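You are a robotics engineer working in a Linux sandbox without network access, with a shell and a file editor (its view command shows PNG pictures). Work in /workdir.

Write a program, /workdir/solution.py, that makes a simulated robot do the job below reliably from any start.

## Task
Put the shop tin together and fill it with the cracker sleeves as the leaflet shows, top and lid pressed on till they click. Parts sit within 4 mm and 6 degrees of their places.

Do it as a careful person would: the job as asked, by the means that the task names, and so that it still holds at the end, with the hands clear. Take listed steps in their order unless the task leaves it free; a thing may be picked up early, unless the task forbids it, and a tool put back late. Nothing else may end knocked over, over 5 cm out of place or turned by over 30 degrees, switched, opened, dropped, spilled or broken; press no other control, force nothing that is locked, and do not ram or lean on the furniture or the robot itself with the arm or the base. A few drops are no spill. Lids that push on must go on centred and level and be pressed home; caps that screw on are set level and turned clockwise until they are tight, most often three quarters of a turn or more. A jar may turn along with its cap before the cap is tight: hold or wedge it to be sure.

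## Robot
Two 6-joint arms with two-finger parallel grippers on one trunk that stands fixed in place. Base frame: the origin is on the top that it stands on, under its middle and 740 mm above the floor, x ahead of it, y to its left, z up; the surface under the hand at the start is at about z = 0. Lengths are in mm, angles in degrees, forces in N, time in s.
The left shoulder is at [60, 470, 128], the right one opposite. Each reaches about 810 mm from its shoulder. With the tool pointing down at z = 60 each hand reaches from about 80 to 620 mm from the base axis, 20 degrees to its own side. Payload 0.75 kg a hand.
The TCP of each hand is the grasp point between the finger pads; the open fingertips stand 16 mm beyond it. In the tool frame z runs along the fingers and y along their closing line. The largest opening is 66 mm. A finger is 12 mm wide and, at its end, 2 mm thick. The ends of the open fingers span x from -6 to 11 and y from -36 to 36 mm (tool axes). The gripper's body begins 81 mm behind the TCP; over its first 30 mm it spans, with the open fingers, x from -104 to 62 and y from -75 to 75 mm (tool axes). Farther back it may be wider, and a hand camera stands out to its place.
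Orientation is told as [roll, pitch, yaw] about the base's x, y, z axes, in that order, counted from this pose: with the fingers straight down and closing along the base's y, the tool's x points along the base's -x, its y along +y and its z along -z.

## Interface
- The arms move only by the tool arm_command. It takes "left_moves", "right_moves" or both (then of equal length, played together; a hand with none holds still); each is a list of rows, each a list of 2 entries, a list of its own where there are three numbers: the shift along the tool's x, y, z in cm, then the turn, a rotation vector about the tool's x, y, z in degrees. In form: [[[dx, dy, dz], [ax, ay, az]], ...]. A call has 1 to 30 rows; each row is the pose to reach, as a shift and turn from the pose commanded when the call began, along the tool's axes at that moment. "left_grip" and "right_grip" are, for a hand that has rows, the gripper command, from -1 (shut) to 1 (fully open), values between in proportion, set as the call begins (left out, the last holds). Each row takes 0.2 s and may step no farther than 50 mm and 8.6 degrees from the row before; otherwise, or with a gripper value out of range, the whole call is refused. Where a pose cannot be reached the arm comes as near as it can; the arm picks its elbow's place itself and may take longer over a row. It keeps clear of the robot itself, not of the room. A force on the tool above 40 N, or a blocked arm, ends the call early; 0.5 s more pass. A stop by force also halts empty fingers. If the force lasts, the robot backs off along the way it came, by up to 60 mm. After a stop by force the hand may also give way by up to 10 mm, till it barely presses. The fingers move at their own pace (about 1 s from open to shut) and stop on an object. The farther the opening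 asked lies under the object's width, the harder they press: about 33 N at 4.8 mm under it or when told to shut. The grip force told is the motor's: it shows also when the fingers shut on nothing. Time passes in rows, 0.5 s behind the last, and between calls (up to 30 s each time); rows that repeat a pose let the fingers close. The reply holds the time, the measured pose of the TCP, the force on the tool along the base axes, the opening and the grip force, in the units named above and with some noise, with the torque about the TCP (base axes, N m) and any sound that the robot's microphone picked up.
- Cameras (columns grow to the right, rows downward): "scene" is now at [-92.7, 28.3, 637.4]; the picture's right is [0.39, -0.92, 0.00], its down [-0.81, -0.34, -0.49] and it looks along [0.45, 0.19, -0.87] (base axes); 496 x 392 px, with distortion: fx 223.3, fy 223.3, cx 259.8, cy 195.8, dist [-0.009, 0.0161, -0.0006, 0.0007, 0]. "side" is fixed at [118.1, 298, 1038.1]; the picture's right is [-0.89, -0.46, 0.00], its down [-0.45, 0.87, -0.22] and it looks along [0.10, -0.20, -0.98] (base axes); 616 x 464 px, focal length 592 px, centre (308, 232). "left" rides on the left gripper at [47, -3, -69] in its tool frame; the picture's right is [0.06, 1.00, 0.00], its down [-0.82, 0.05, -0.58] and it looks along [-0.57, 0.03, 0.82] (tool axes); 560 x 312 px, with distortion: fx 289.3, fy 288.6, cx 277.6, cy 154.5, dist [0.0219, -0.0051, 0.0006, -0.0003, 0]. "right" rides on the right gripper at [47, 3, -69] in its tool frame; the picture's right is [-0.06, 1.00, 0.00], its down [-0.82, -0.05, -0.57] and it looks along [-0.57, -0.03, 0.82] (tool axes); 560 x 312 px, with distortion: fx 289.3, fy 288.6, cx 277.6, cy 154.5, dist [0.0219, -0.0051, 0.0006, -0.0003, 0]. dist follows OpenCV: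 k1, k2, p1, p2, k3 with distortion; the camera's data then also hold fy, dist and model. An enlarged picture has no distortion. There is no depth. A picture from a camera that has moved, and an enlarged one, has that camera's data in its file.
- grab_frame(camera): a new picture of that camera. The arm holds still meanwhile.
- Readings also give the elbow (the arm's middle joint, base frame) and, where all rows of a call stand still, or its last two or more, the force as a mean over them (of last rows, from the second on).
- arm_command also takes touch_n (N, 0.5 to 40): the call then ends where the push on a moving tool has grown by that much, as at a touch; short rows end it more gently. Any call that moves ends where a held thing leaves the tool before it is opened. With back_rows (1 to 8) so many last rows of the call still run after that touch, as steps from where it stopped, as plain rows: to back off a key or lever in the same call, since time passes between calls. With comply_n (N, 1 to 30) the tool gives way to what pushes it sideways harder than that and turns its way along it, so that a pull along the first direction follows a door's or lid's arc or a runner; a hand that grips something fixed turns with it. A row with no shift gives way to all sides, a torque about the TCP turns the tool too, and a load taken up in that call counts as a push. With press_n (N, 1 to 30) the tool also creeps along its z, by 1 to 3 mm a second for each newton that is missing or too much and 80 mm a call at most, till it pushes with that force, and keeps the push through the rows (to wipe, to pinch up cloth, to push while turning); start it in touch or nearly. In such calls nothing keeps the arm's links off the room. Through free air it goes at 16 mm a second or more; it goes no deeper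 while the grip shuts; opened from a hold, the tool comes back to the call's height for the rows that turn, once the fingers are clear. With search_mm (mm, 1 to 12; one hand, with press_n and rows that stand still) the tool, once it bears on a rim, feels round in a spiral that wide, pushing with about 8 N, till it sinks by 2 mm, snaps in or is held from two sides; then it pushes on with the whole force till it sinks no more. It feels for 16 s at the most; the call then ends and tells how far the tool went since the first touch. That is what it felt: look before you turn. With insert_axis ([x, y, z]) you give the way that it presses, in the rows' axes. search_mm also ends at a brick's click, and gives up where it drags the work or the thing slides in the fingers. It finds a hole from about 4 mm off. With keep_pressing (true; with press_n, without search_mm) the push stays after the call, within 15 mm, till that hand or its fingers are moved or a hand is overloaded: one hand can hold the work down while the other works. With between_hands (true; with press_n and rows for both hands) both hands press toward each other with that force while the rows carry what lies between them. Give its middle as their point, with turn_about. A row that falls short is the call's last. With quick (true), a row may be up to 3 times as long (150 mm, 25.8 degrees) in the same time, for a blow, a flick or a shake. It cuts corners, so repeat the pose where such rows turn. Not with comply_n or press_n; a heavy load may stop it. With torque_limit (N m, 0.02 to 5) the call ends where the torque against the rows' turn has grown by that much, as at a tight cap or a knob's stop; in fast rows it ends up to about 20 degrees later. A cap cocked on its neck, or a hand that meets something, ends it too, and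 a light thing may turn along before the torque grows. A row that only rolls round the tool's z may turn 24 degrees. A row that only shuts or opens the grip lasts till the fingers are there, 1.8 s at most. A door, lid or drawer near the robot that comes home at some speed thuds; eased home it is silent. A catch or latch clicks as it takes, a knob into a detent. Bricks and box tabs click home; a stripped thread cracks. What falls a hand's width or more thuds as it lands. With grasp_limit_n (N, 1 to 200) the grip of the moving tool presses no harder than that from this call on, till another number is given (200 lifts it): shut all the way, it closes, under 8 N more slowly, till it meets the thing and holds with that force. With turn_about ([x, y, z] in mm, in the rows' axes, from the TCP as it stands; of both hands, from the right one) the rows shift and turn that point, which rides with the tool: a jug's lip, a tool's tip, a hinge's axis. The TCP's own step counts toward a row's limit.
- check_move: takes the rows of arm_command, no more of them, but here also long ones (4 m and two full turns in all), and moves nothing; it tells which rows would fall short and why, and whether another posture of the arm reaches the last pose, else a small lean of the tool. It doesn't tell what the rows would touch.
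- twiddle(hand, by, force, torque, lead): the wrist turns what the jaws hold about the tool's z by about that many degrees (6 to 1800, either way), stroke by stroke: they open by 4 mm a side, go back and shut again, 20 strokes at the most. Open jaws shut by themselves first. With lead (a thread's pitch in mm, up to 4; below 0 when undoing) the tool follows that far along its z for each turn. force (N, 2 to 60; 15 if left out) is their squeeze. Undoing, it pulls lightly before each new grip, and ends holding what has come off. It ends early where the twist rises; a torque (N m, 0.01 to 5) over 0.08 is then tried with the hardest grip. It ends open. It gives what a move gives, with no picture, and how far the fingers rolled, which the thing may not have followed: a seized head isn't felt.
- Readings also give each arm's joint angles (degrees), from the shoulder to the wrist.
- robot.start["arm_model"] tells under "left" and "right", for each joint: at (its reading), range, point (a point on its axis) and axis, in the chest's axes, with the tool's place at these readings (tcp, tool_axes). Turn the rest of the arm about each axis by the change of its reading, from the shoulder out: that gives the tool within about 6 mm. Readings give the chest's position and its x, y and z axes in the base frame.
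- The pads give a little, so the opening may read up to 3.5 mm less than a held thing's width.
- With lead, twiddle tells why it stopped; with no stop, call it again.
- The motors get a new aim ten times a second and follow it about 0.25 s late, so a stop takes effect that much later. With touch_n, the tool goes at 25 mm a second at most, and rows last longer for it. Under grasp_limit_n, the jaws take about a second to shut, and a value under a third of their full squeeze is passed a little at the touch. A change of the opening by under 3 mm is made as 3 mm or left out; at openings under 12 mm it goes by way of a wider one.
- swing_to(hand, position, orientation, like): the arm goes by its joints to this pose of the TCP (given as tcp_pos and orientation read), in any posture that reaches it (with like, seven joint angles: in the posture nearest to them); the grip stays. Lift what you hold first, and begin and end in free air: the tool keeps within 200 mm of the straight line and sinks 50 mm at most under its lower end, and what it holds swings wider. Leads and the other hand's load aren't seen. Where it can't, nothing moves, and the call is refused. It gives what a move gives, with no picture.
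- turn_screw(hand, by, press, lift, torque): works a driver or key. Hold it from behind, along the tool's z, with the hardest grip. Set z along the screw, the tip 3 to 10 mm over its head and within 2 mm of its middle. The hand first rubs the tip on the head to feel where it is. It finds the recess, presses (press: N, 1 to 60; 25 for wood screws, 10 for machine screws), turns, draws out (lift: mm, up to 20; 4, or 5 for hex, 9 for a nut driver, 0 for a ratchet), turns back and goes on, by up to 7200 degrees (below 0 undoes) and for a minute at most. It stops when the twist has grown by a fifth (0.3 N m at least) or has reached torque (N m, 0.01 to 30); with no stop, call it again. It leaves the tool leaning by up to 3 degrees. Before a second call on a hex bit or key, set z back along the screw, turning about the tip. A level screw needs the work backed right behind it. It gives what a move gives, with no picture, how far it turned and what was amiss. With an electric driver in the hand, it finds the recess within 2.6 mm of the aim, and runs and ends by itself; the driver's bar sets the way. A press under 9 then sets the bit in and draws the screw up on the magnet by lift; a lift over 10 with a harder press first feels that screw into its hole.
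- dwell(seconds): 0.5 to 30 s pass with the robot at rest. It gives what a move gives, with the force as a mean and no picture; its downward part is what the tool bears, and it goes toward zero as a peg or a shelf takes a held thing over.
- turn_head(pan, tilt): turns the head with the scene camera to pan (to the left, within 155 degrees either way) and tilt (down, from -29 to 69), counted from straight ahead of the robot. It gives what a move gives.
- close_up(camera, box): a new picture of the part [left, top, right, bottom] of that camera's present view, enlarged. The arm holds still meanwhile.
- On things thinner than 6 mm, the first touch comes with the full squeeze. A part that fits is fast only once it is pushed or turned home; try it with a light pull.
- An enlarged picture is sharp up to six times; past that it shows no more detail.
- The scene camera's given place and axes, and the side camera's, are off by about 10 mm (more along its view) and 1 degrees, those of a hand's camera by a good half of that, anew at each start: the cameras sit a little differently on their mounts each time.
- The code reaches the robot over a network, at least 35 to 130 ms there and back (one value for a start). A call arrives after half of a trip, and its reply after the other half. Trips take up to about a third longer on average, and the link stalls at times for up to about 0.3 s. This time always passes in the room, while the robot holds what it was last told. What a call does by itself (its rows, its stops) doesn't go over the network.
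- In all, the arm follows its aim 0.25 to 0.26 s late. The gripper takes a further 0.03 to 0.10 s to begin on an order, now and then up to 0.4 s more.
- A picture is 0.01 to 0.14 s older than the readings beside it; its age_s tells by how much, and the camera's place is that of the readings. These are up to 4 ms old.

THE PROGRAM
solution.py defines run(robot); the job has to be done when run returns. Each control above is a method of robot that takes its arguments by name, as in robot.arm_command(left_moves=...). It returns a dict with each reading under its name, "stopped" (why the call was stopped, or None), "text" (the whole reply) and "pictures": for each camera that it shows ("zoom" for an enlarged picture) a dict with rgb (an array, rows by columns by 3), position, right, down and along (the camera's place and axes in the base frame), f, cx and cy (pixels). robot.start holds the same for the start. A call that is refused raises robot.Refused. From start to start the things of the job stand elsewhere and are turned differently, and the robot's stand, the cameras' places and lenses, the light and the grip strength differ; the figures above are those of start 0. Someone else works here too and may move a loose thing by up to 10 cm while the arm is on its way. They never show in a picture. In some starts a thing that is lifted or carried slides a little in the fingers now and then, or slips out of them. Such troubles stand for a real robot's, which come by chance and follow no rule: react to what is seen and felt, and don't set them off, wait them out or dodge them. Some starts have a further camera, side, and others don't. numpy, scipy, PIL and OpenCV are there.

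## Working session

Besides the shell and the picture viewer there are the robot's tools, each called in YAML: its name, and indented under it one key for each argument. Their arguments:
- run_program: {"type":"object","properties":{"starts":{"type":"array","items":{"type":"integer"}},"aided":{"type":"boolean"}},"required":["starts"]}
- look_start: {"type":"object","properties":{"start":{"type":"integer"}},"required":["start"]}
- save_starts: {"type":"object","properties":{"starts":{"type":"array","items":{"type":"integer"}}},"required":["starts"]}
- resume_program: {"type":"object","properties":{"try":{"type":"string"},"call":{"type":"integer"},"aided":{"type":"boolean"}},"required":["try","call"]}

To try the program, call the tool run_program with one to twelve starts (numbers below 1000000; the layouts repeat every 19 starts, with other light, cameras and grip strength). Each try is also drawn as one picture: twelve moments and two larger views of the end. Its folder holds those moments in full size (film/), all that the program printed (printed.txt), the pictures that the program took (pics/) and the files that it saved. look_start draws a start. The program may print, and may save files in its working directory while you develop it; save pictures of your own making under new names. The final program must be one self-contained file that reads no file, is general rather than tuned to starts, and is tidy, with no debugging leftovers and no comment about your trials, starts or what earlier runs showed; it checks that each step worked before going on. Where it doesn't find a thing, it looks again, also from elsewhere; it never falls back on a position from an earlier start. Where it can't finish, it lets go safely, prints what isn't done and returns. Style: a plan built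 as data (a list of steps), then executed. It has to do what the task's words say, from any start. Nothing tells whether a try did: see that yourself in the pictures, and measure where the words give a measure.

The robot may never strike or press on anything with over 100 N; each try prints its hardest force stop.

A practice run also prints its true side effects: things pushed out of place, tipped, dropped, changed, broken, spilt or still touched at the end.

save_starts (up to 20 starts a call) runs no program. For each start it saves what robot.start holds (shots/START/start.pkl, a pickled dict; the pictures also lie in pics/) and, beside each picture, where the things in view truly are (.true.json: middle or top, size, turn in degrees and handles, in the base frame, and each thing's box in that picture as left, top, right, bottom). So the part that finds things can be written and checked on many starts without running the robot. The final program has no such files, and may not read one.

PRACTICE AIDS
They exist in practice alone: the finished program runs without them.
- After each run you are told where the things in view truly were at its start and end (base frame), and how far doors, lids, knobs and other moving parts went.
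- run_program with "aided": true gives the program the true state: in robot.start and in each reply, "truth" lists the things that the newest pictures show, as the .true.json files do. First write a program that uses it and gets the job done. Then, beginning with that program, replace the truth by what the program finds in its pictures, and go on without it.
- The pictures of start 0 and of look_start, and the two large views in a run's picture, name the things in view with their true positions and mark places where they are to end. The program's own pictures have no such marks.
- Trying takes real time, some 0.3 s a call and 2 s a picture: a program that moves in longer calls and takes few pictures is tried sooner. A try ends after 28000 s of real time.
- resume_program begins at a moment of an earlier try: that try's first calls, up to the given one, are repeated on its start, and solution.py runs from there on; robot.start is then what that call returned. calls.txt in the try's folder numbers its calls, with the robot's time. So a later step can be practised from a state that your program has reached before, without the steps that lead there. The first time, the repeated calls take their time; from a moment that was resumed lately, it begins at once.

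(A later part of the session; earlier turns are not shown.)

```bash
cd /workdir && cat src/40_rig.py src/50_bench.py
```

```text
# ---------------------------------------------------------------- the robot


class Trouble(Exception):
    """A step did not go as it should."""


def require(condition, complaint):
    if not condition:
        raise Trouble(complaint)


class Link:
    """The robot's controls. Every reply brings the hands' readings and the count of clicks up to date."""

    def __init__(self, robot):
        self.robot, self.start = robot, robot.start
        self.hands, self.clicks = [], 0

    def __call__(self, control, **arguments):
        try:
            reply = getattr(self.robot, control)(**arguments)
        except self.robot.Refused as refusal:
            raise Trouble(f"{control} was refused: {refusal}") from None
        for hand in self.hands:
            if hand.name + "_tcp_pos" in reply:
                hand.note(reply)
        self.clicks += sum(str(reply.get("heard")).count(sound) for sound in ("snap", "click"))
        return reply


FULL_OPENING = 66.0
STILL = [[0, 0, 0], [0, 0, 0]]
TABLE = np.array(list(itertools.product(np.arange(0, 740, 7.0), np.arange(-480, 560, 7.0), [0])))
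FURNITURE = [Box([-2000, -2000, -100], [2000, 2000, 0]), Drum(55, 0, 45, placed(25)),
             Balls(bar([25, 0, 0], [-161, 0, 600], 38), [[-110, 0, 640, 80]])]
CLUTTER = Box([0, -900, 0], [900, 900, 135])  # where things that are no part of the job may stand


@functools.lru_cache(maxsize=None)
def gripper(opening):
    """Spheres that fill the fingers, the rail, the cameras and the wrist, in the tool's axes."""
    parts, height = [], 1.6
    while height < 80:
        radius = max(0.75 + 0.225 * height, 1.6)
        half = 6 + 0.3 * height - radius
        for y in (-opening / 2 - radius, opening / 2 + radius):
            parts.append(bar([-half, y, 16 - height], [half, y, 16 - height], radius))
        height += 1.3 * radius
    parts += [bar([x, -60, -86], [x, 60, -86], 18) for x in (-16, 16)]
    parts += [bar([-40, y, -115], [-82, y, -115], 26) for y in (-8, 8)]
    return np.vstack(parts + [[[54, 0, -80, 17]], bar([0, 0, -125], [0, 0, -200], 38)])


class Camera:
    """A camera, with the errors of its mount as far as they are known."""

    def __init__(self, link, name, doubt):
        self.link, self.name = link, name
        self.lens = link.start["pictures"][name]
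        self.size = np.array(self.lens["rgb"].shape[1::-1])
        self.doubt, self.error = np.array(doubt, float), np.zeros(len(doubt))
        self.told = camera_pose(self.lens)
        self.white = None

    def corrected(self, told, error):
        return moved(told, error, told[:3, 3])

    def outlook(self):
        return View(self.lens, self.corrected(self.told, self.error))

    def shoot(self, points=None):
        """A new picture, enlarged to show the points."""
        low, high = np.zeros(2), self.size
        if points is not None:
            pixels = np.clip(self.outlook().project(points), 0, self.size)
            half = np.maximum(np.ptp(pixels, axis=0) / 2 + 6, self.size / 12)
            half = np.minimum(half, self.size / 2)
            middle = np.clip((pixels.min(0) + pixels.max(0)) / 2, half, self.size - half)
            low, high = middle - half, middle + half
        picture = self.link("close_up", camera=self.name, box=[int(v) for v in (*low, *high)])["pictures"]["zoom"]
        self.told = camera_pose(picture)
        return Shot(picture, self.corrected(self.told, self.error), 1.0 if self.white is None else self.white)

    def balance(self, blockers):
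        """Takes the commonest colour of the table in view as grey, once."""
        if self.white is not None:
            return
        shot = self.shoot()
        spots = TABLE[shot.inside(shot.project(TABLE)) & (TABLE[:, 0] < 480) & (abs(TABLE[:, 1]) < 330)]
        spots = spots[~cut_by(blockers, shot.pose[:3, 3], spots)]
        colours = np.log(shot.sample("smooth", shot.project(spots)) + 1)[::len(spots) // 600 + 1]
        tones = np.c_[colours[:, [0, 2]] - colours[:, [1]], colours[:, 1] / 4]
        alike = cdist(tones, tones) < 0.05
        self.white = np.exp(colours[alike[alike.sum(1).argmax()]].mean(0)) / 128


class Hand(Camera):
    """An arm with its gripper and camera. Its error is the camera mount's, followed by the joints' offsets."""

    def __init__(self, link, side):
        super().__init__(link, side, [6, 6, 7, 0.6, 0.6, 0.6, 1.5, 1, 1, 2.5, 2, 3])
        start = link.start
        self.chain = Chain(start["arm_model"][side], frame(start["chest position"], np.array(start["chest axes"]).T))
        self.command = tool_pose(start[side + "_tcp_pos"], start[side + "_orientation"])
        self.mount = inv(self.command) @ self.told
        self.lead = np.array([[-0.15, -1.2, -0.55, -0.4, -0.3, -0.4], [0.15, 0.6, 0.55, 0.4, 0.3, 0.4]])
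        self.rest = self.chain.inverse(tool_pose(self.chain.points[1] * [1, 0.94, 0] + [170, 0, 300], [0, 0, 0]))[0][0]
        self.load = None
        self.note(start)

    def note(self, reply):
        self.reading = tool_pose(reply[self.name + "_tcp_pos"], reply[self.name + "_orientation"])
        self.told = self.reading @ self.mount
        self.opening = reply[self.name + "_opening"]

    @property
    def angles(self):
        return self.chain.inverse(self.reading)[0][0] + self.error[6:]

    @property
    def pose(self):
        return self.chain.forward(self.angles)[0]

    def true_mount(self, error):
        return moved(self.mount, error[:6], self.mount[:3, 3])

    def corrected(self, told, error):
        angles = self.chain.inverse(told @ inv(self.mount))[0][0]
        return self.chain.forward(angles + error[6:])[0] @ self.true_mount(error)

    def reach(self, poses):
        """Joint angles for the poses, and how far inside the arm's limits they lie."""
        return self.chain.inverse(poses, self.error[6:])

    def body(self, angles=None, opening=None, load=True):
        """The arm, and what it holds, at one set of joint angles or at all of a stack."""
        tools, places = self.chain.forward(self.angles if angles is None else angles)
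        parts = [balls_at(tools, gripper(round(self.opening if opening is None else opening))),
                 bar(places[2], places[4], 42), bar((places[1] + places[2]) / 2, places[2], 48)]
        if load and self.load:
            parts.append(balls_at(tools @ self.load.local, self.load.model.skin))
        return Balls(*parts)

    def send(self, poses, **options):
        """Commands the poses, one per row."""
        for first in range(0, len(poses), 20):
            steps = inv(self.command) @ np.array(poses[first:first + 20])
            rows = [[(step[:3, 3] / 10).tolist(), rotvec(step[:3, :3]).tolist()] for step in steps]
            reply = self.link("arm_command", **{self.name + "_moves": rows}, **options)
            self.command = poses[first:first + 20][-1]
            if reply["stopped"] or "out of reach" in reply["text"]:
                self.command = self.reading
                raise Trouble(f"the {self.name} arm was stopped: {reply['stopped'] or 'out of reach'}")

    def relax(self):
        """Makes the command the pose that the arm is in, which ends any push."""
        pose = self.reading
        self.link("swing_to", hand=self.name, position=pose[:3, 3].tolist(), orientation=orientation_of(pose).tolist())
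        self.command = pose

    def press(self, force):
        """Pushes straight down for a moment, and with more than the tool's own control gives by going deeper."""
        down = self.pose[:3, :3].T @ -UP
        if force <= 30:
            self.link("arm_command", **{self.name + "_moves": [STILL] * 12}, press_n=force, insert_axis=down.tolist())
        else:
            self.link("arm_command", **{self.name + "_moves": [[(0.4 * down).tolist(), [0, 0, 0]]] * 5})

    def follow(self, goals, free=True):
        """Takes the joints through the goals, leading each by its friction, and learns that lead."""
        goals = np.reshape(goals, (-1, 6)) - self.error[6:]
        start = place = self.angles - self.error[6:]
        lead, way, poses = self.chain.inverse(self.command)[0][0] - place, np.zeros(6), [self.command]
        for goal in goals:
            moves = abs(goal - place) > 0.04
            way, place = np.where(moves, np.sign(goal - place), way), np.where(moves, goal, place)
            lead = np.where(way > 0, self.lead[1], np.where(way < 0, self.lead[0], lead))
            poses += list(between(poses[-1], self.chain.forward(place + lead)[0], 40, 6.5))
        self.send(poses[1:] + poses[-1:] * 3)
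        short = place - (self.angles - self.error[6:])
        if free or np.linalg.norm(self.reading[:3, 3] - self.chain.forward(place)[0][:3, 3]) < 2.5:
            far = abs(place - start) > 3
            for edge, sign in zip(self.lead, (-1, 1)):
                edge += np.clip(short, -0.5, 0.5) * np.where(way == sign, 0.8, 0.4 * far)
            self.lead.sort(axis=0)

    def glide(self, pose, step=20.0, free=True):
        """Moves the tool in a straight line. Returns by how much it falls short."""
        angles, margin = self.reach(between(self.pose, pose, step, step / 5))
        require(margin.min() > 0 and abs(angles - self.angles).max() < 120, f"out of the {self.name} arm's reach")
        self.follow(angles, free)
        return pose[:3, 3] - self.pose[:3, 3]

    def settle(self, pose, tolerance=0.7, point=(0, 0, 0)):
        """Corrects until a point that rides with the tool is where it should be."""
        for _ in range(6):
            miss = twist_between(self.pose, pose, apply(pose, point))
            if np.linalg.norm(miss[:3]) < tolerance and np.linalg.norm(miss[3:]) < tolerance / 2:
                return
            self.glide(pose)

    def grip(self, opening, **options):
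        """Sets the jaws while the arm stands still."""
        value = float(np.clip(2 * opening / FULL_OPENING - 1, -1, 1))
        self.send([self.command] * 4, **{self.name + "_grip": value}, **options)

    def shut(self, force):
        """Shuts the jaws with no more than the given force, and waits until they rest."""
        self.grip(0, grasp_limit_n=force)
        for _ in range(10):
            before = self.opening
            self.link("dwell", seconds=0.5)
            if before - self.opening < 0.4:
                break

    def route(self, goal, solids, margin):
        """The legs, straight in the joints, of a way to the goal that keeps clear of the solids."""
        start = self.angles
        gap = min(self.body(end).clearance(solids) for end in (start, goal))
        margin = min(margin, 0.75 * gap - 0.5, gap - 0.5)
        clear = lambda a, b: self.body(self.leg(a, b, 12)).clearance(solids) >= margin
        if clear(start, goal):
            return [goal]
        rng = np.random.default_rng(0)
        stops = start + rng.uniform(-0.1, 1.1, (600, 1)) * (goal - start) + rng.normal(size=(600, 6)) * 16
        stops = stops[self.reach(self.chain.forward(stops)[0])[1] > 3]
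        stops = stops[(abs(stops - self.reach(self.chain.forward(stops)[0])[0]) < 1).all(1)]
        length = np.linalg.norm(stops - start, axis=1) + np.linalg.norm(stops - goal, axis=1)
        out, back = [], []
        for stop in stops[np.argsort(length)]:
            if self.body(stop).clearance(solids) > margin + 5:
                leaves, arrives = clear(start, stop), clear(stop, goal)
                if leaves and arrives:
                    return [stop, goal]
                out += [stop] * int(leaves)
                back += [stop] * int(arrives)
        for first, second in itertools.product(out[:12], back[:12]):
            if clear(first, second):
                return [first, second, goal]
        raise Trouble(f"no free way for the {self.name} arm")

    def leg(self, start, end, step):
        """Joint angles along a straight leg, with about the given step of the tool between them."""
        tools = self.chain.forward(np.linspace(start, end, 9))[0]
        sweep = np.linalg.norm(np.diff(tools[:, :3, 3], axis=0), axis=1).max()
        turn = np.linalg.norm(rotvec(np.swapaxes(tools[:-1, :3, :3], 1, 2) @ tools[1:, :3, :3]), axis=1).max()
        return np.linspace(start, end, int(8 * max(sweep, 6 * turn) / step) + 2)[1:]

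    def travel(self, goal, solids, margin=22.0):
        if min(self.body(end).clearance([CLUTTER]) for end in (self.angles, goal)) > margin:
            solids = solids + [CLUTTER]
        for stop in self.route(goal, solids, margin):
            self.follow(self.leg(self.angles, stop, 34))

    def viewpoints(self, target, distances, elevations):
        """Joint angles, in no order, at which the camera looks at the target."""
        rng = np.random.default_rng(0)
        azimuth, elevation, roll, distance = rng.uniform(*zip((-180, 180), elevations, (-100, 100), distances),
                                                         (4000, 4)).T
        axes = Rotation.from_euler("ZXZ", np.c_[azimuth, -90 - elevation, roll], degrees=True).as_matrix()
        cameras = frame(target - distance[:, None] * axes[:, :, 2], axes)
        angles, margin = self.reach(cameras @ inv(self.true_mount(self.error)))
        return angles[(margin > 7) & (abs(angles[:, 3]) < 75)]

# ---------------------------------------------------------------- what stands on the table

AREA = Box([100, -380, 0], [700, 480, 130]).corners
LOOKOUTS = [(330, 130, 0), (480, 30, 0), (200, 30, 0), (330, 340, 0)]


class Thing:
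    """A thing on the table, or on a carrier: the block, the tin or a hand."""

    def __init__(self, name, model, local=None, carrier=None):
        self.name, self.model, self.local, self.carrier = name, model, local, carrier
        self.lost = local is None
        self.home, self.seat, self.clicks = (local, carrier), None, 0

    @property
    def pose(self):
        return self.carrier.pose @ self.local if self.carrier else self.local

    def put(self, pose, carrier):
        self.carrier, self.local = carrier, inv(carrier.pose) @ pose if carrier else pose

    def extent(self, margin):
        return Box(self.model.bounds.low - margin, self.model.bounds.high + margin, self.pose).corners


def score_of(found):
    return found.score


def on_table(shift, turn):
    return freedom([shift, shift, 0], [0, 0, turn])


class Bench:
    """The robot and all that it knows of the table."""

    def __init__(self, robot):
        self.link = Link(robot)
        self.scene = Camera(self.link, "scene", [8, 8, 10, 0.8, 0.8, 0.8])
        self.hands = self.link.hands = [Hand(self.link, "left"), Hand(self.link, "right")]
        self.tin, self.leaflet, self.block = Thing("tin", TIN), Thing("leaflet", LEAFLET), Thing("block", BLOCK)
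        self.things, self.overview = [self.tin, self.leaflet], None

    def present(self, *left_out):
        return [thing for thing in self.things
                if thing not in left_out and not thing.lost and not getattr(thing.carrier, "lost", False)]

    def riders(self, thing):
        return [other for other in self.things if other.carrier is thing and not other.lost]

    def solids(self, *left_out):
        """Everything that an arm could hit, without the given things and arms."""
        standing = [thing for thing in self.present(*left_out) if thing.carrier not in self.hands]
        return (FURNITURE + [hand.body() for hand in self.hands if hand not in left_out]
                + [solid for thing in standing for solid in thing.model.at(thing.pose)])

    def blockers(self, *left_out):
        """Everything that can hide a thing from a camera, without the given things and arms."""
        opaque = [thing for thing in self.present(*left_out) if not thing.model.clear]
        return (FURNITURE[1:] + [hand.body(load=False) for hand in self.hands if hand not in left_out]
                + [solid for thing in opaque for solid in thing.model.at(thing.pose)])

    def pause(self, seconds=0.5):
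        self.link("dwell", seconds=seconds)

    def park(self, *hands):
        for hand in hands:
            if abs(hand.angles - hand.rest).max() > 4:
                hand.travel(hand.rest, self.solids(hand))

    def picture(self, thing, cameras, margin=14):
        """A new, enlarged shot of the thing from each camera."""
        shots = [camera.shoot(thing.extent(margin)) for camera in cameras]
        for shot in shots:
            shot.blockers = self.blockers(thing)
        return shots

    def measure(self, thing, cameras, spread, margin=14):
        return fit(self.picture(thing, cameras, margin), thing.model, thing.pose, spread)

    def find(self, thing, camera, shot):
        """Looks for a lost thing where it was last and where the shot suggests, each time enlarged."""
        model, before = thing.model, thing.local
        shot.blockers = self.blockers()
        parts = [(model, np.eye(4))] + [(rider.model, rider.local) for rider in self.riders(thing)
                                        if rider.model.colour in TINTS]
        claimed = [solid for other in self.present() if other.model.colour in [part.colour for part, _ in parts]
                   for solid in other.model.at(other.pose)]
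        last = [] if before is None else [(0.3, placed(*before[:2, 3], 0, yaw_of(before)))]
        best, doubt = (model.enough, None), max(8, model.bounds.high[:2].max() / 9)
        thing.lost = False
        for merit, guess in itertools.islice(itertools.chain(last, search(shot, parts, TABLE, model.yaws, claimed)), 7):
            thing.local = turned_like(guess, before, model.period)
            thing.local = self.measure(thing, [camera], on_table(doubt, 6), 4 * doubt).pose
            found = self.measure(thing, [camera], on_table(2, 2))
            note("cand", thing.name, camera.name, merit, found.score, found.count, found.pose[:2, 3], yaw_of(found.pose))
            if found.count > 25 and found.score > model.sure and found.score + merit > best[0]:
                best = (found.score + merit, found.pose)
            if best[0] > model.enough + 0.2:
                break
        thing.lost = best[1] is None
        thing.local = before if thing.lost else best[1]
        if before is None and not thing.lost and thing in (self.tin, self.block):
            group = [thing] + self.riders(thing)
            shot = camera.shoot(np.vstack([part.extent(14) for part in group]))
            shot.blockers = self.blockers(*group)
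            self.orient(thing, [shot])

    def orient(self, thing, shots):
        """Of the turns that look much alike, takes the one in which the tin's windows or the block's plates fit."""
        poses = [thing.pose @ placed(yaw=yaw) for yaw in range(0, 360, thing.model.period)]
        parts = [(rider.model, rider.local) for rider in self.riders(thing)] or [(WINDOWS, np.eye(4))]
        scores = [sum(fit(shots, model, pose @ local, freedom(1, 0.5)).score for model, local in parts)
                  for pose in poses]
        note("orient", thing.name, np.array(scores))
        thing.local = poses[np.argmax(scores)]

    def seek(self, wanted):
        """Looks for lost things from the head, and with the hands' cameras while any of the wanted is missing."""
        self.find_lost(self.scene, self.overview)
        for (x, y, z), hand in itertools.product(LOOKOUTS, self.hands):
            if not any(thing.lost for thing in wanted):
                break
            solids = self.solids(hand) + [CLUTTER]
            views = hand.viewpoints(np.array([x, y * np.sign(hand.chain.points[1, 1]), z]), (340, 420), (50, 85))
            views = [view for view in views[:200] if hand.body(view).clearance(solids, 60) > 50]
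            if views and not hand.load:
                hand.grip(FULL_OPENING)
                hand.travel(min(views, key=lambda view: np.linalg.norm(view - hand.rest)), solids, 40)
                self.pause()
                hand.balance(self.blockers())
                self.find_lost(hand, hand.shoot())
                self.park(hand)

    def find_lost(self, camera, shot):
        """Goes over the lost things until no more are found: each find may explain why another is partly hidden."""
        missing = None
        while missing != (missing := [thing for thing in self.things if thing.lost]):
            for thing in missing:
                if thing.home[1] is self.block:
                    self.find_in_slot(thing, camera)
                else:
                    self.find(thing, camera, shot)

    def find_in_slot(self, thing, camera):
        """Looks whether a plate is back in its slot, where it may lean and stand aside."""
        if not self.block.lost:
            thing.local, thing.carrier = thing.home
            found = self.measure(thing, [camera], freedom([8, 0.7, 0.5], [2.5, 0, 0.5], thing.pose[:3, :3]), 30)
            note("slot", thing.name, found.score, found.count)
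            thing.lost = found.score < thing.model.sure
            thing.put(found.pose, self.block)

    def review(self):
        """Takes a new overview, and counts as lost whatever no longer looks as it did in the last one."""
        earlier, self.overview = self.overview, self.scene.shoot(AREA)
        for thing in self.present(self.leaflet):
            if earlier and thing.carrier is None:
                points = apply(thing.pose, thing.model.cloud)
                then, now = (np.log(shot.sample("smooth", shot.project(points)) + 8) for shot in (earlier, self.overview))
                thing.lost = (abs(now - then).max(1) > 0.3).mean() > 0.15
                note("changed", thing.name, (abs(now - then).max(1) > 0.3).mean(), only=thing.lost)

    def look_round(self, step):
        for hand in self.hands:
            hand.relax()
        self.park(*self.hands)
        self.link("turn_head", pan=0, tilt=55)
        self.pause()
        self.scene.balance(self.blockers())
        self.review()
        self.seek([self.tin])
        require(not self.tin.lost, "the tin is nowhere to be seen")

    def take_stock(self, step):
        if self.block not in self.things:
            loose = ["top", "lid"] + ["pink sleeve", "green sleeve"] * 2
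            self.things += [self.block] + [Thing(name, KINDS[name].model) for name in loose]
            self.things += [Thing(name, KINDS[name].model, placed(0, y, 12), self.block)
                            for name, y in zip(["pane"] * 3 + ["white divider", "brown divider"], SLOTS)]
        self.overview, self.leaflet.lost = None, True
        self.review()
        self.seek([thing for thing in self.things if thing is not self.leaflet])


def turned_like(pose, earlier, period):
    """The pose, turned by whole periods to face as nearly as it can the way of the earlier one."""
    if earlier is None:
        return pose
    return pose @ placed(yaw=period * round(wrap(yaw_of(earlier) - yaw_of(pose)) / period))
```

```bash
cd /workdir && cat src/55_calibrate.py src/60_choose.py
```

```text
# ---------------------------------------------------------------- calibration


class Sighting:
    """The tin's pose as a camera saw it, and how that depends on the camera's errors."""

    def __init__(self, camera, shot, found):
        self.camera, self.told, self.shot, self.score = camera, camera.told, shot, found.score
        self.relative = inv(shot.pose) @ found.pose
        doubt = np.linalg.inv(found.information + 1e-3 * np.eye(6)) + np.diag([0.25] * 3 + [0.06] * 3) ** 2
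        self.weight = np.linalg.cholesky(np.linalg.inv(doubt)).T
        nudged = [self.miss(camera.error + 0.01 * nudge, found.pose) for nudge in np.eye(len(camera.error))]
        self.slopes = (np.array(nudged) - self.miss(camera.error, found.pose)).T / 0.01

    def miss(self, error, tin):
        return self.weight @ twist_between(self.camera.corrected(self.told, error) @ self.relative, tin, tin[:3, 3])


def varied(postures, count):
    """Postures that differ as much as can be, beginning with a middling one."""
    scaled = np.array(postures) * [2, 2, 1.5, 1, 1.5, 0.6]
    chosen = [cdist(scaled, [scaled.mean(0)]).argmin()]
    while len(chosen) < count:
        chosen.append(cdist(scaled, scaled[chosen]).min(1).argmax())
    return [postures[k] for k in chosen]


class CalibratedBench(Bench):
    def sight_tin(self, camera):
        """Where the camera sees the tin, whatever its own errors are."""
        shot, = self.picture(self.tin, [camera], 35)
        guess = self.tin.pose
        spots = TABLE[np.linalg.norm(TABLE - guess[:3, 3], axis=1) < 50]
        found = fit([shot], TIN, guess, freedom(4, 2), apply(guess, [0, 0, 80]))
        for _, rough in itertools.islice(search(shot, [(TIN, np.eye(4))], spots, [yaw_of(guess)]), 1):
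            if found.score < 0.45:
                found = max(found, fit([shot], TIN, rough, freedom(7, 3), apply(rough, [0, 0, 80])), key=score_of)
        return Sighting(camera, shot, fit([shot], TIN, found.pose, freedom(2, 1), apply(found.pose, [0, 0, 80])))

    def adjust(self, sightings):
        """Finds the errors of cameras and joints, and the tin's place, with which the sightings agree best."""
        cameras = [self.scene] + self.hands
        splits = np.cumsum([3] + [len(camera.doubt) for camera in cameras])[:-1]
        doubt = np.concatenate([[1e3] * 3] + [camera.doubt for camera in cameras])
        slopes = np.zeros((len(sightings), 6, len(doubt)))
        for rows, sighting in zip(slopes, sightings):
            first = splits[cameras.index(sighting.camera)]
            rows[:, :3] = sighting.weight[:, [0, 1, 5]]
            rows[:, first:first + sighting.slopes.shape[1]] = sighting.slopes
        for _ in range(3):
            values = np.concatenate([[0] * 3] + [camera.error for camera in cameras])
            misses = np.array([sighting.miss(sighting.camera.error, self.tin.pose) for sighting in sightings])
            trust = np.ones(len(sightings))
            for _ in range(8):
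                normal = np.einsum("s,sri,srj->ij", trust, slopes, slopes) + np.diag(doubt ** -2.0)
                step = -np.linalg.solve(normal, np.einsum("s,sri,sr->i", trust, slopes, misses) + values / doubt ** 2)
                left = np.linalg.norm(misses + slopes @ step, axis=1)
                trust = 1 / (1 + (left / 4) ** 2)
            (x, y, yaw), *errors = np.split(values + step, splits)
            self.tin.local = moved(self.tin.pose, np.array([x, y, 0, 0, 0, yaw]), self.tin.pose[:3, 3])
            for camera, error in zip(cameras, errors):
                camera.error = error
        return left

    def calibrate(self, step):
        """Looks at the tin from many postures of each arm, to learn where hands and cameras truly are."""
        self.review()
        self.seek([self.tin])
        require(not self.tin.lost, "the tin is nowhere to be seen")
        sightings = [self.sight_tin(self.scene)]
        for hand in self.hands:
            solids = self.solids(hand) + [CLUTTER]
            views = hand.viewpoints(apply(self.tin.pose, [0, 0, 70]), (240, 340), (35, 78))[:300]
            views = varied([view for view in views if hand.body(view).clearance(solids, 70) > 55], 10)
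            good = 0
            for view in views[:1] + sorted(views[1:6], key=lambda angles: angles[5]) + views[6:]:
                hand.travel(view, solids, 40)
                hand.balance(self.blockers())
                sighting = self.sight_tin(hand)
                if sighting.score > 0.36:
                    sightings.append(sighting)
                    misses = self.adjust(sightings)
                    good = sum(miss < 6 for miss, sighting in zip(misses, sightings) if sighting.camera is hand)
                if good == 6:
                    break
            self.park(hand)
            again = self.sight_tin(self.scene)
            note("calib", hand.name, good, hand.error, np.linalg.norm(again.miss(self.scene.error, self.tin.pose)))
            require(np.linalg.norm(again.miss(self.scene.error, self.tin.pose)) < 10, "the tin has been moved")
            require(good >= 4, f"the {hand.name} camera does not make out the tin")
        note("misses", misses, [round(s.score, 2) for s in sightings], self.scene.error)
        for sighting in sightings:
            sighting.shot.pose = self.tin.pose @ inv(sighting.relative)
        self.orient(self.tin, [sighting.shot for sighting in sightings])

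# ---------------------------------------------------------------- choosing arm and grasp

Choice = collections.namedtuple("Choice", "cost hand thing grasp opening")
BACK_OFF = 70.0


def raised(pose, height):
    return placed(z=height) @ pose


def backed(pose, distance):
    return pose @ placed(z=-distance)


def lean(tools):
    """The angle of tool poses from straight down."""
    return np.degrees(np.arccos(np.clip(-tools[..., 2, 2], -1, 1)))


def strain(hand, *stations, spare=3):
    """How near its limits the arm comes along the stations (infinite beyond them), for stacks of poses."""
    angles, margin = (np.array(values) for values in zip(*(hand.reach(poses) for poses in stations)))
    margin = np.where(np.ptp(angles, axis=0).max(1) < 90, margin.min(0), 0)
    cost = np.where(margin > spare, 0.5 * np.maximum(14 - margin, 0), np.inf)
    return (cost + abs(angles[0] - hand.rest) @ [0, 0, 0, 0.02, 0, 0.006]).reshape(stations[0].shape[:-2])


def room(hand, pose, opening, solids):
    """The gap round the open hand at a pose and on its way back from there."""
    angles = hand.reach([backed(pose, distance) for distance in (0, 8, 20, 40)])[0]
    return hand.body(angles, opening, load=False).clearance(solids, 12)


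def least_drop(hand, kind, place, solids):
    """How far above its seat the part must be let go for the fingers to stay clear."""
    for drop in np.arange(0, 40, 2.0):
        if room(hand, raised(place, drop), kind.release, solids) > 2:
            return drop
    return np.inf


def placings(bench, hand, step, grasps, spare=3):
    """The step's seat in each of its turns, and the tool's pose and the arm's strain for each seat and grasp."""
    kind = KINDS[step.kind]
    seats = np.array([step.seat @ placed(yaw=yaw) for yaw in kind.turns])
    places = (bench.tin.pose @ seats)[:, None] @ grasps
    hovers = raised(places, kind.hover - step.seat[2, 3])
    return seats, places, strain(hand, places, hovers, backed(places, 50), spare=spare)


def choose_grasp(bench, things, step):
    """The easiest way to take one of the things and put it in the step's seat, or None.

    In the tin, where there is little room, a thing is taken higher up and with the jaws less wide.
    """
    kind = KINDS[step.kind]
    opening, rises = (kind.release, (0, 4, 8, 12, 16)) if things[0].carrier is bench.tin else (kind.opening, (0,))
    grasps = np.concatenate([raised(kind.grasps, rise) for rise in rises])
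    grasps = grasps[grasps[:, 2, 3] + 16 * grasps[:, 2, 2] < kind.model.height - 7]
    awkward = lean(grasps) / 8 + abs(grasps[:, 0, 3]) * (kind.model is PANE) / 15
    awkward += (grasps[:, 2, 3] - grasps[0, 2, 3]) / 3
    solids, others = bench.solids(*bench.hands), bench.solids(*bench.hands, *things)
    best = Choice(np.inf, *[None] * 4)
    for hand in bench.hands:
        _, places, placing = placings(bench, hand, step, grasps)
        drops = {}
        for thing in things:
            picks, rooms = thing.pose @ grasps, {}
            costs = placing + awkward + strain(hand, picks, backed(picks, BACK_OFF), raised(picks, 70))
            for seat, grasp in zip(*np.unravel_index(np.argsort(costs, axis=None), costs.shape)):
                if costs[seat, grasp] >= best.cost:
                    break
                if grasp not in rooms:
                    rooms[grasp] = room(hand, picks[grasp], opening, solids)
                cost = costs[seat, grasp] + (max(7 - rooms[grasp], 0) if rooms[grasp] > 1 else np.inf)
                if cost >= best.cost:
                    continue
                key = (np.round(places[seat, grasp], 2) + 0.0).tobytes()
                if key not in drops:
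                    drops[key] = least_drop(hand, kind, places[seat, grasp], others)
                cost += drops[key] / 4
                if cost < best.cost:
                    best = Choice(cost, hand, thing, grasps[grasp], opening)
    return best if best.hand else None


def choose_seat(bench, hand, step):
    """The easiest turn of the step's seat for the part as the hand holds it, or None."""
    seats, places, costs = placings(bench, hand, step, inv(hand.load.local), spare=1)
    solids = bench.solids(*bench.hands)
    costs = [cost + least_drop(hand, KINDS[step.kind], place, solids) / 4 if np.isfinite(cost) else cost
             for place, cost in zip(places[:, 0], costs[:, 0])]
    return seats[np.argmin(costs)] if np.isfinite(min(costs)) else None


def choose_press(bench, thing):
    """The hand, and the tool's pose on the thing, with which it is pressed most easily."""
    poses = thing.pose @ PRESSES[thing.name][0]
    costs = np.array([strain(hand, poses, raised(poses, 45), raised(poses, -25)) + lean(poses) / 6
                      for hand in bench.hands])
    require(np.isfinite(costs.min()), f"neither arm can press on the {thing.name}")
    side, pose = np.unravel_index(costs.argmin(), costs.shape)
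    return bench.hands[side], PRESSES[thing.name][0][pose]
```

```bash
cd /workdir && cat src/70_job.py; cat logwrap.py
```

```text
# ---------------------------------------------------------------- the job

ATTEMPTS = 5
# Where a part does not go in, the aim is shifted a little each time, in the axes of its seat.
NUDGES = [(0, 0), (0, 0), (1.2, 0.8), (-1.2, -0.8), (-1.2, 0.8), (1.2, -0.8)]


def holds(hand):
    low, high = KINDS[hand.load.name].held
    return low < hand.opening < high


def best_fit(shots, model, guess, narrow, wide, pivot=None):
    """The fit near the guess, unless one with more freedom is plainly better."""
    near, far = fit(shots, model, guess, narrow, pivot), fit(shots, model, guess, wide, pivot)
    far = fit(shots, model, far.pose, narrow, pivot)
    return far if far.score > near.score + 0.04 else near


class Job(CalibratedBench):
    def carry_out(self, step):
        """Tries a step, from a safe state each time, and tells whether it is done."""
        self.nudges = itertools.cycle(NUDGES)
        for self.attempt in range(ATTEMPTS):
            try:
                if self.attempt:
                    self.recover()
                getattr(self, step.action)(step)
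                return True
            except (Trouble, ValueError, IndexError) as trouble:
                print(f"While trying to {step.what}: {trouble}.")
                note_error(trouble)
        return False

    def recover(self):
        """Frees the hands from whatever they touch and parks them. A part that is still held stays in the hand."""
        self.pause(1.0)
        for hand in self.hands:
            hand.relax()
            if hand.load and not holds(hand):
                hand.load.put(hand.load.pose, None)
                hand.load.lost, hand.load = True, None
            if hand.load:
                self.lift(hand)
            elif hand.body().clearance([CLUTTER]) < 40:
                hand.grip(hand.opening + 8)
                self.back_off(hand)
        self.park(*self.hands)

    def finish(self):
        """Puts down what is still held and clears the hands away."""
        for hand in self.hands:
            for action in [self.recover] + [functools.partial(self.put_back, hand)] * 2 * bool(hand.load):
                with contextlib.suppress(Trouble):
                    action()

    def fit_in(self, step):
        """Takes a part of the step's kind, sets it in its seat and checks it there."""
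        if any(thing.seat is step.seat for thing in self.things):
            return
        self.review()
        free = [thing for thing in self.things if thing.name == step.kind and thing.seat is None]
        self.seek([self.tin] + free + [thing.carrier for thing in free if thing.carrier is self.block])
        require(not self.tin.lost, "the tin is nowhere to be seen")
        hand = next((hand for hand in self.hands if hand.load), None)
        if hand is None:
            free = [thing for thing in free if thing in self.present()]
            require(free, f"no {step.kind} is to be seen")
            choice = choose_grasp(self, [thing for thing in free if thing.carrier is self.tin] or free, step)
            require(choice, f"neither arm can bring the {step.kind} to its seat")
            hand = self.take(choice)
        seat = choose_seat(self, hand, step)
        if seat is None:
            self.put_back(hand)
            raise Trouble(f"the {step.kind} cannot be brought to its seat in this grip")
        thing, watcher = hand.load, self.hands[hand is self.hands[0]]
        self.insert(hand, watcher, seat)
        self.let_go(hand, self.tin.pose @ seat, self.tin)
        self.check(step, thing, [self.scene, watcher, hand])
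        thing.seat = step.seat
        self.park(watcher, hand)

    def take(self, choice):
        """Looks at the thing once more from close by, grips it and lifts it clear."""
        hand, thing, kind = choice.hand, choice.thing, KINDS[choice.thing.name]
        note("take", thing.name, hand.name, "lean", lean(choice.grasp), "cost", choice.cost)
        hand.grip(FULL_OPENING)
        hand.travel(hand.reach(backed(thing.pose @ choice.grasp, BACK_OFF))[0][0], self.solids(hand))
        for _ in range(2):
            self.pause()
            self.confirm(thing.carrier or thing, [hand, self.scene])
            pick = thing.pose @ choice.grasp
            hand.grip(choice.opening)
            hand.settle(backed(pick, 34), 1.5)
        require(np.linalg.norm(hand.glide(pick, 10, free=False)) < 8, f"the fingers ran into the {thing.name}")
        hand.settle(pick, 1.0)
        hand.shut(kind.squeeze)
        if thing.carrier is not self.tin:
            thing.home = (thing.local, thing.carrier)
        thing.local, thing.carrier, thing.clicks, hand.load = inv(choice.grasp), hand, self.link.clicks, thing
        require(holds(hand), f"the fingers missed the {thing.name}")
        self.lift(hand)
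        require(holds(hand), f"the {thing.name} slipped out")
        return hand

    def confirm(self, thing, cameras):
        """Refines the place of a thing on the table; it is lost if it is no longer there."""
        found = self.measure(thing, cameras, on_table(3, 2), 22)
        note("confirm", thing.name, found.score, found.count, twist_between(thing.pose, found.pose, thing.pose[:3, 3])[[0, 1, 5]], truth=thing)
        thing.lost = found.score < thing.model.sure
        require(not thing.lost, f"the {thing.name} is not where it was")
        thing.local = found.pose

    def lift(self, hand):
        """Raises the load straight up, to above all that stands on the table or as high as the arm reaches."""
        start, foot = hand.pose, hand.load.model.corners(hand.load.pose)[:, 2].min()
        poses = (raised(start, height) for height in np.arange(10, 180 - foot, 10))
        poses = list(itertools.takewhile(lambda pose: hand.reach(pose)[1][0] > 2, poses))
        if poses:
            hand.glide(poses[:3][-1], 8, free=False)
            hand.glide(poses[-1])

    def back_off(self, hand):
        """Draws the open fingers back along their length."""
        start = hand.pose
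        for distance, step in ((20, 6), (45, 20), (60, 20)):
            if hand.reach(backed(start, distance))[1][0] > 1:
                hand.glide(backed(start, distance), step, free=False)

    def let_go(self, hand, pose, carrier):
        hand.grip(KINDS[hand.load.name].release)
        self.pause()
        hand.load.put(pose, carrier)
        hand.load = None
        self.back_off(hand)
        self.pause()

    def put_back(self, hand):
        """Sets the load down where it was taken from."""
        if hand.load:
            local, carrier = hand.load.home
            pose = carrier.pose @ local if carrier else local
            tool = pose @ inv(hand.load.local)
            hand.travel(hand.reach(raised(tool, 45))[0][0], self.solids(hand))
            hand.settle(raised(tool, 28))
            self.lower(hand, tool, 8)
            self.let_go(hand, pose, carrier)
            self.park(hand)

    def lower(self, hand, goal, step):
        """Lowers the tool step by step, until it is at the goal or something holds it up."""
        for pose in between(hand.pose, goal, step, 3):
            short = hand.glide(pose, 4, free=False)
            if short[2] < -7.5:
                note("held up", short, "left", (hand.pose - goal)[2, 3])
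                return

    def post(self, watcher, hand, pose):
        """Brings the free hand to where its camera tells most about the load, held in the given pose."""
        thing = hand.load
        tool = pose @ inv(thing.local)
        sweep = hand.reach([tool, raised(tool, 25), raised(tool, -50), backed(raised(tool, -50), 60)])[0]
        solids = self.solids(*self.hands) + [hand.body(sweep), CLUTTER]
        blockers = self.blockers(thing, *self.hands) + [hand.body(sweep[0], load=False)]

        def knowledge(view):
            seen = sight(view, thing.model, pose)
            slopes = slopes_about(seen.points, seen.push, pose[:3, 3])
            return slopes.T @ slopes

        known = np.eye(6) / 9 + 0.5 * knowledge(View(self.scene.lens, self.scene.outlook().pose, blockers))
        views = watcher.viewpoints(apply(pose, [0, 0, 5]), (230, 330), (27, 55))
        rated = []
        for view in views[np.argsort(np.linalg.norm(views - watcher.rest, axis=1))][:400]:
            body = watcher.body(view, FULL_OPENING)
            if body.clearance(solids, 50) > 40:
                eye = watcher.chain.forward(view)[0] @ watcher.true_mount(watcher.error)
                doubt = np.diag(np.linalg.inv(known + knowledge(View(watcher.lens, eye, blockers + [body]))))
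                rated.append((doubt @ [1, 1, 0.3, 1, 1, 1], view))
                if len(rated) == 60:
                    break
        require(rated, f"the {watcher.name} camera finds no place to watch from")
        watcher.grip(FULL_OPENING)
        watcher.travel(min(rated, key=lambda entry: entry[0])[1], self.solids(watcher), 30)

    def watch(self, hand, watcher):
        """Measures where the tin is, and how the part lies in the fingers."""
        self.pause()
        thing, tool, cameras = hand.load, hand.pose, [watcher, self.scene]
        require(holds(hand), f"the {thing.name} slipped out")
        self.confirm(self.tin, cameras)
        found = best_fit(self.picture(thing, cameras + [hand] * (hand.opening > 40), 20), thing.model, thing.pose,
                         freedom([2.5, 1.5, 2.5], [1, 1.5, 1], tool[:3, :3]),
                         freedom([6, 2, 8], [2, 6, 2], tool[:3, :3]), tool[:3, 3])
        note("watch", thing.name, found.score, found.count, twist_between(thing.pose, found.pose, thing.pose[:3, 3]), "z", found.pose[2, 3], "open", hand.opening, truth=thing)
        require(found.score > thing.model.sure, f"the {thing.name} is not to be made out in the hand")
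        thing.put(found.pose, hand)

    def insert(self, hand, watcher, seat):
        """Lines the load up over its seat by sight, enters it and lowers it as far as the fingers can go."""
        thing, kind, floor = hand.load, KINDS[hand.load.name], seat[2, 3]
        aim = seat @ placed(*next(self.nudges))
        over = lambda height: raised(self.tin.pose @ aim, height - floor)
        tool = lambda height: over(height) @ inv(thing.local)
        hand.travel(hand.reach(tool(kind.hover))[0][0], self.solids(hand))
        self.post(watcher, hand, over(kind.entry + 6))
        self.watch(hand, watcher)
        hand.settle(tool(kind.hover), 2.0, thing.local[:3, 3])
        for _ in range(4):
            for _ in range(3):
                hand.settle(tool(kind.entry + 6), 0.7, thing.local[:3, 3])
                self.watch(hand, watcher)
                if np.linalg.norm((thing.pose - over(0))[:2, 3]) < 2.5:
                    break
            hand.settle(tool(kind.entry + 6), 0.7, thing.local[:3, 3])
            self.lower(hand, tool(max(kind.entry - 24, floor - 2)), 8)
            self.watch(hand, watcher)
            miss = (thing.pose - over(0))[:2, 3]
            if thing.pose[2, 3] < max(kind.entry - 14, floor + 4) and np.linalg.norm(miss) < 4.5:
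                break
            note("not in", miss, thing.pose[2, 3])
            aim = seat @ placed(*next(self.nudges))
            hand.glide(raised(hand.pose, kind.entry + 8 - thing.pose[2, 3]), 6, free=False)
        else:
            raise Trouble(f"the {thing.name} does not enter")
        if thing.pose[2, 3] > floor + 4:
            drop = least_drop(hand, kind, tool(floor), self.solids(*self.hands))
            require(np.isfinite(drop), f"the fingers have no room beside the {thing.name}")
            self.lower(hand, tool(floor + drop + 1), 14)
            note("down", "drop", drop, "left", thing.pose[2, 3] - floor - drop)
            require(thing.pose[2, 3] < floor + drop + 9, f"the {thing.name} sticks on its way down")
            if kind.loose:
                hand.settle(tool(floor + drop + 2), 0.7, thing.local[:3, 3])

    def check(self, step, thing, cameras):
        """Makes sure by sight that a part sits where it was set. A loose one near the limit is rather set anew."""
        loose, seat, middle = KINDS[step.kind].loose, thing.pose, apply(thing.pose, [0, 0, thing.model.height / 2])
        found = best_fit(self.picture(thing, cameras, 25), thing.model, seat,
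                         on_table(3, 0) if loose else freedom(1.5, 1), freedom([4, 4, 12], 3), middle)
        miss = twist_between(seat, found.pose, middle)
        note("check", thing.name, found.score, found.count, miss, truth=thing)
        thing.lost = found.score < 0.8 * thing.model.sure
        require(not thing.lost, f"the {thing.name} is not to be seen in its seat")
        thing.put(found.pose, self.tin)
        aside = np.linalg.norm(miss[:2])
        require(max(aside, abs(miss[2])) < 4.5 and np.linalg.norm(miss[3:]) < 6,
                f"the {thing.name} does not sit in its seat")
        require(not (loose and aside > 3.2 and self.attempt < 2 and choose_grasp(self, [thing], step)),
                f"the {thing.name} stands {aside:.1f} mm aside")
        if not loose:
            thing.put(seat, self.tin)

    def press_on(self, step):
        """Sets a part on the tin and presses on its middle, harder and harder, until it clicks."""
        self.fit_in(step)
        thing = next(thing for thing in self.things if thing.seat is step.seat)
        if self.link.clicks > thing.clicks:
            return
        hand, place = choose_press(self, thing)
        note("press", hand.name, lean(place))
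        hand.grip(PRESSES[thing.name][1])
        hand.travel(hand.reach(raised(thing.pose @ place, 45))[0][0], self.solids(hand))
        self.pause()
        self.confirm(self.tin, [hand, self.scene])
        pose = thing.pose @ place
        hand.settle(raised(pose, 28), 1.0)
        self.lower(hand, raised(pose, -4), 7)
        for force in (10, 18, 24, 30, 33, 36, 39):
            if self.link.clicks > thing.clicks or (hand.pose - pose)[2, 3] < -12:
                break
            hand.press(force)
            note("pressed", force, (hand.pose - pose)[:3, 3], self.link.clicks - thing.clicks, truth=thing)
        hand.relax()
        hand.grip(44)
        hand.glide(raised(hand.pose, 40), 10, free=False)
        self.park(hand)
        if self.link.clicks == thing.clicks:
            thing.seat = None
            raise Trouble(f"the {thing.name} does not click")
        self.check(step, thing, [self.scene])


def run(robot):
    job, steps = Job(robot), list(PLAN)
    while steps and job.carry_out(steps[0]):
        steps.pop(0)
    if steps:
        job.finish()
    for step in steps:
        print(f"Not done: {step.what}.")
    print("The job is not finished." if steps else "The tin is put together, filled and closed.")

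import pickle as _pickle, time as _time, traceback as _tb
class Logged:
    def __init__(s,robot):
        s.r=robot; s.start=robot.start; s.Refused=robot.Refused; s.log=[]; s.n=0; s.truth={}; s.clock=0
        s.log.append((0,'start',{},s.strip(robot.start),0))
    def strip(s,r):
        s.clock=r.get('clock',s.clock); s.truth=r.get('truth',s.truth)
        if r.get('heard') or r.get('stopped'): note('!!',r.get('heard'),r.get('stopped'))
        r=dict(r); r['pictures']={c:{k:v for k,v in p.items() if k!='rgb'} for c,p in r.get('pictures',{}).items()}; return r
    def save(s): _pickle.dump(s.log,open('log.pkl','wb')); _pickle.dump(FITS,open('fits.pkl','wb')); _pickle.dump(STATES,open('states.pkl','wb'))
    def __getattr__(s,name):
        def call(**kw):
            s.n+=1; t=_time.time()
            try: r=getattr(s.r,name)(**kw)
            except s.Refused as e:
                s.log.append((s.n,name,kw,{'refused':str(e)},0)); raise
            s.log.append((s.n,name,kw,s.strip(r),_time.time()-t)); return r
        return call
FITS=[];STATES={};R=None
def _dump(solids): return [('balls',s.balls.astype('f2')) if isinstance(s,Balls) else ('drum' if isinstance(s,Drum) else 'box',s.low,s.high,s.pose) for s in solids]
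_shoot=Camera.shoot
def _shoot2(self,*a,**k):
    sh=_shoot(self,*a,**k); sh.tag=(R.n,self.name,np.ones(3) if self.white is None else self.white.copy()); return sh
Camera.shoot=_shoot2
_fit=fit
def fit(shots,model,guess,spread,pivot=None,**k):
    F=_fit(shots,model,guess,spread,pivot,**k)
    for s in shots:
        if getattr(s,'dumped',(None,))[0] is not s.blockers: s.dumped=(s.blockers,_dump(s.blockers))
    FITS.append(dict(shots=[(s.tag,s.pose,s.dumped[1]) for s in shots],model=([n for n,v in globals().items() if v is model]+['?'])[0],guess=guess,spread=spread,pivot=pivot,fit=tuple(F)))
    return F
_out=open('out.txt','w')
NAMES={'blue shop tin':('tin',TIN),'clear pane':('pane',PANE),'white divider':('white divider',WHITE),'brown divider':('brown divider',BROWN),'green cracker sleeve':('green sleeve',GREEN),'pink cracker sleeve':('pink sleeve',PINK),'blue tin top':('top',TOP),'red tin lid':('lid',LID),'slotted block':('block',BLOCK)}
def _fmt(v):
    if isinstance(v,np.ndarray): return '['+' '.join('%g'%x for x in v.round(1 if abs(v).max()>1.0 or len(v)==6 else 2).ravel()+0.)+']'
    return '%g'%round(float(v),2) if isinstance(v,(float,np.floating)) else str(v)
def note(*a,truth=None,only=True):
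    if not only: return
    a=list(a)
    if truth is not None and R.truth:
        mid=apply(truth.pose,[0,0,truth.model.height/2])
        c=[t for t in R.truth if NAMES.get(t['name'],[0])[0]==truth.name]
        if c:
            t=min(c,key=lambda t:np.linalg.norm(t['centre']-mid)); a+=['T-',t['centre']-mid,'tilt',t['tilt']]
    _out.write('%d/%d f%d '%(R.n if R else 0,R.clock if R else 0,len(FITS)-1)+' '.join(map(_fmt,a))+'\n');_out.flush()
def note_error(e): note('TROUBLE',e if isinstance(e,Trouble) else _tb.format_exc())
def _state(j):
    ref=lambda c:None if c is None else (j.things+j.hands).index(c)
    seat=lambda t:next((k for k,s in enumerate(PLAN) if s.seat is t.seat and t.seat is not None),None)
    return dict(n=R.n,clicks=j.link.clicks,things=[(t.name,t.local,ref(t.carrier),t.lost,(t.home[0],ref(t.home[1])),seat(t),t.clicks) for t in j.things],
      cams=[(c.error.copy(),c.white,getattr(c,'lead',np.zeros(1)).copy(),getattr(c,'command',None)) for c in [j.scene]+j.hands])
_carry=Job.carry_out
def _carry2(j,step):
    k=[s is step for s in PLAN].index(True); STATES[k]=_state(j); note('== %d'%k,step.what,'real',round(_time.time()-T0))
    if k==1 and LEAF and not j.leaflet.lost: j.scene.shoot(j.leaflet.extent(-10))
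    if k>=STOP: return False
    return _carry(j,step)
Job.carry_out=_carry2
STOP=99;LEAF=True;BLOB=None
_run=run
def run(robot):
    global R,T0
    T0=_time.time();R=Logged(robot)
    try:
        if not BLOB: return _run(R)
        import base64
        start,st,first=_pickle.loads(base64.b64decode(BLOB))
        for c,p in start['pictures'].items(): p['rgb']=np.zeros((392,496,3) if c=='scene' else (312,560,3))
        R.start=start;R.n=st['n'];j=Job(R)
        j.things=[j.tin,j.leaflet,j.block][:len(st['things'])]+[Thing(t[0],KINDS[t[0]].model) for t in st['things'][3:]]
        ref=lambda c:None if c is None else (j.things+j.hands)[c]
        for t,(n,l,c,lost,home,seat,clicks) in zip(j.things,st['things']):
            t.local,t.carrier,t.lost,t.home,t.seat,t.clicks=l,ref(c),lost,(home[0],ref(home[1])),None if seat is None else PLAN[seat].seat,clicks
        for c,v in zip([j.scene]+j.hands,st['cams']):
            c.error,c.white=v[:2]
            if v[3] is not None: c.lead,c.command=v[2:4]
        j.link.clicks=st['clicks'];j.pause();j.scene.shoot()
        if 'go' in globals(): return go(j)
        for step in PLAN[first:]:
            if not j.carry_out(step): return j.finish()
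    finally: R.save()
def _where(j,t,tag):
    j.scene.shoot(j.tin.extent(30))
    tin=[x for x in R.truth if x['name']=='blue shop tin']
    if tin:
        T=inv(placed(*tin[0]['centre'][:2],0,tin[0]['yaw']));mid=apply(t.pose,[0,0,63])
        c=min([x for x in R.truth if 'sleeve' in x['name']],key=lambda x:np.linalg.norm(x['centre']-mid))
        note(tag,'true',apply(T,c['centre']),'tilt',c['tilt'],'est',apply(inv(j.tin.pose),mid),tilt_of(t.pose))
_let=Job.let_go
def _let2(j,hand,pose,carrier):
    t=hand.load
    if 'sleeve' not in t.name or not R.truth: return _let(j,hand,pose,carrier)
    _where(j,t,'release');_let(j,hand,pose,carrier);_where(j,t,'released')
Job.let_go=_let2
```

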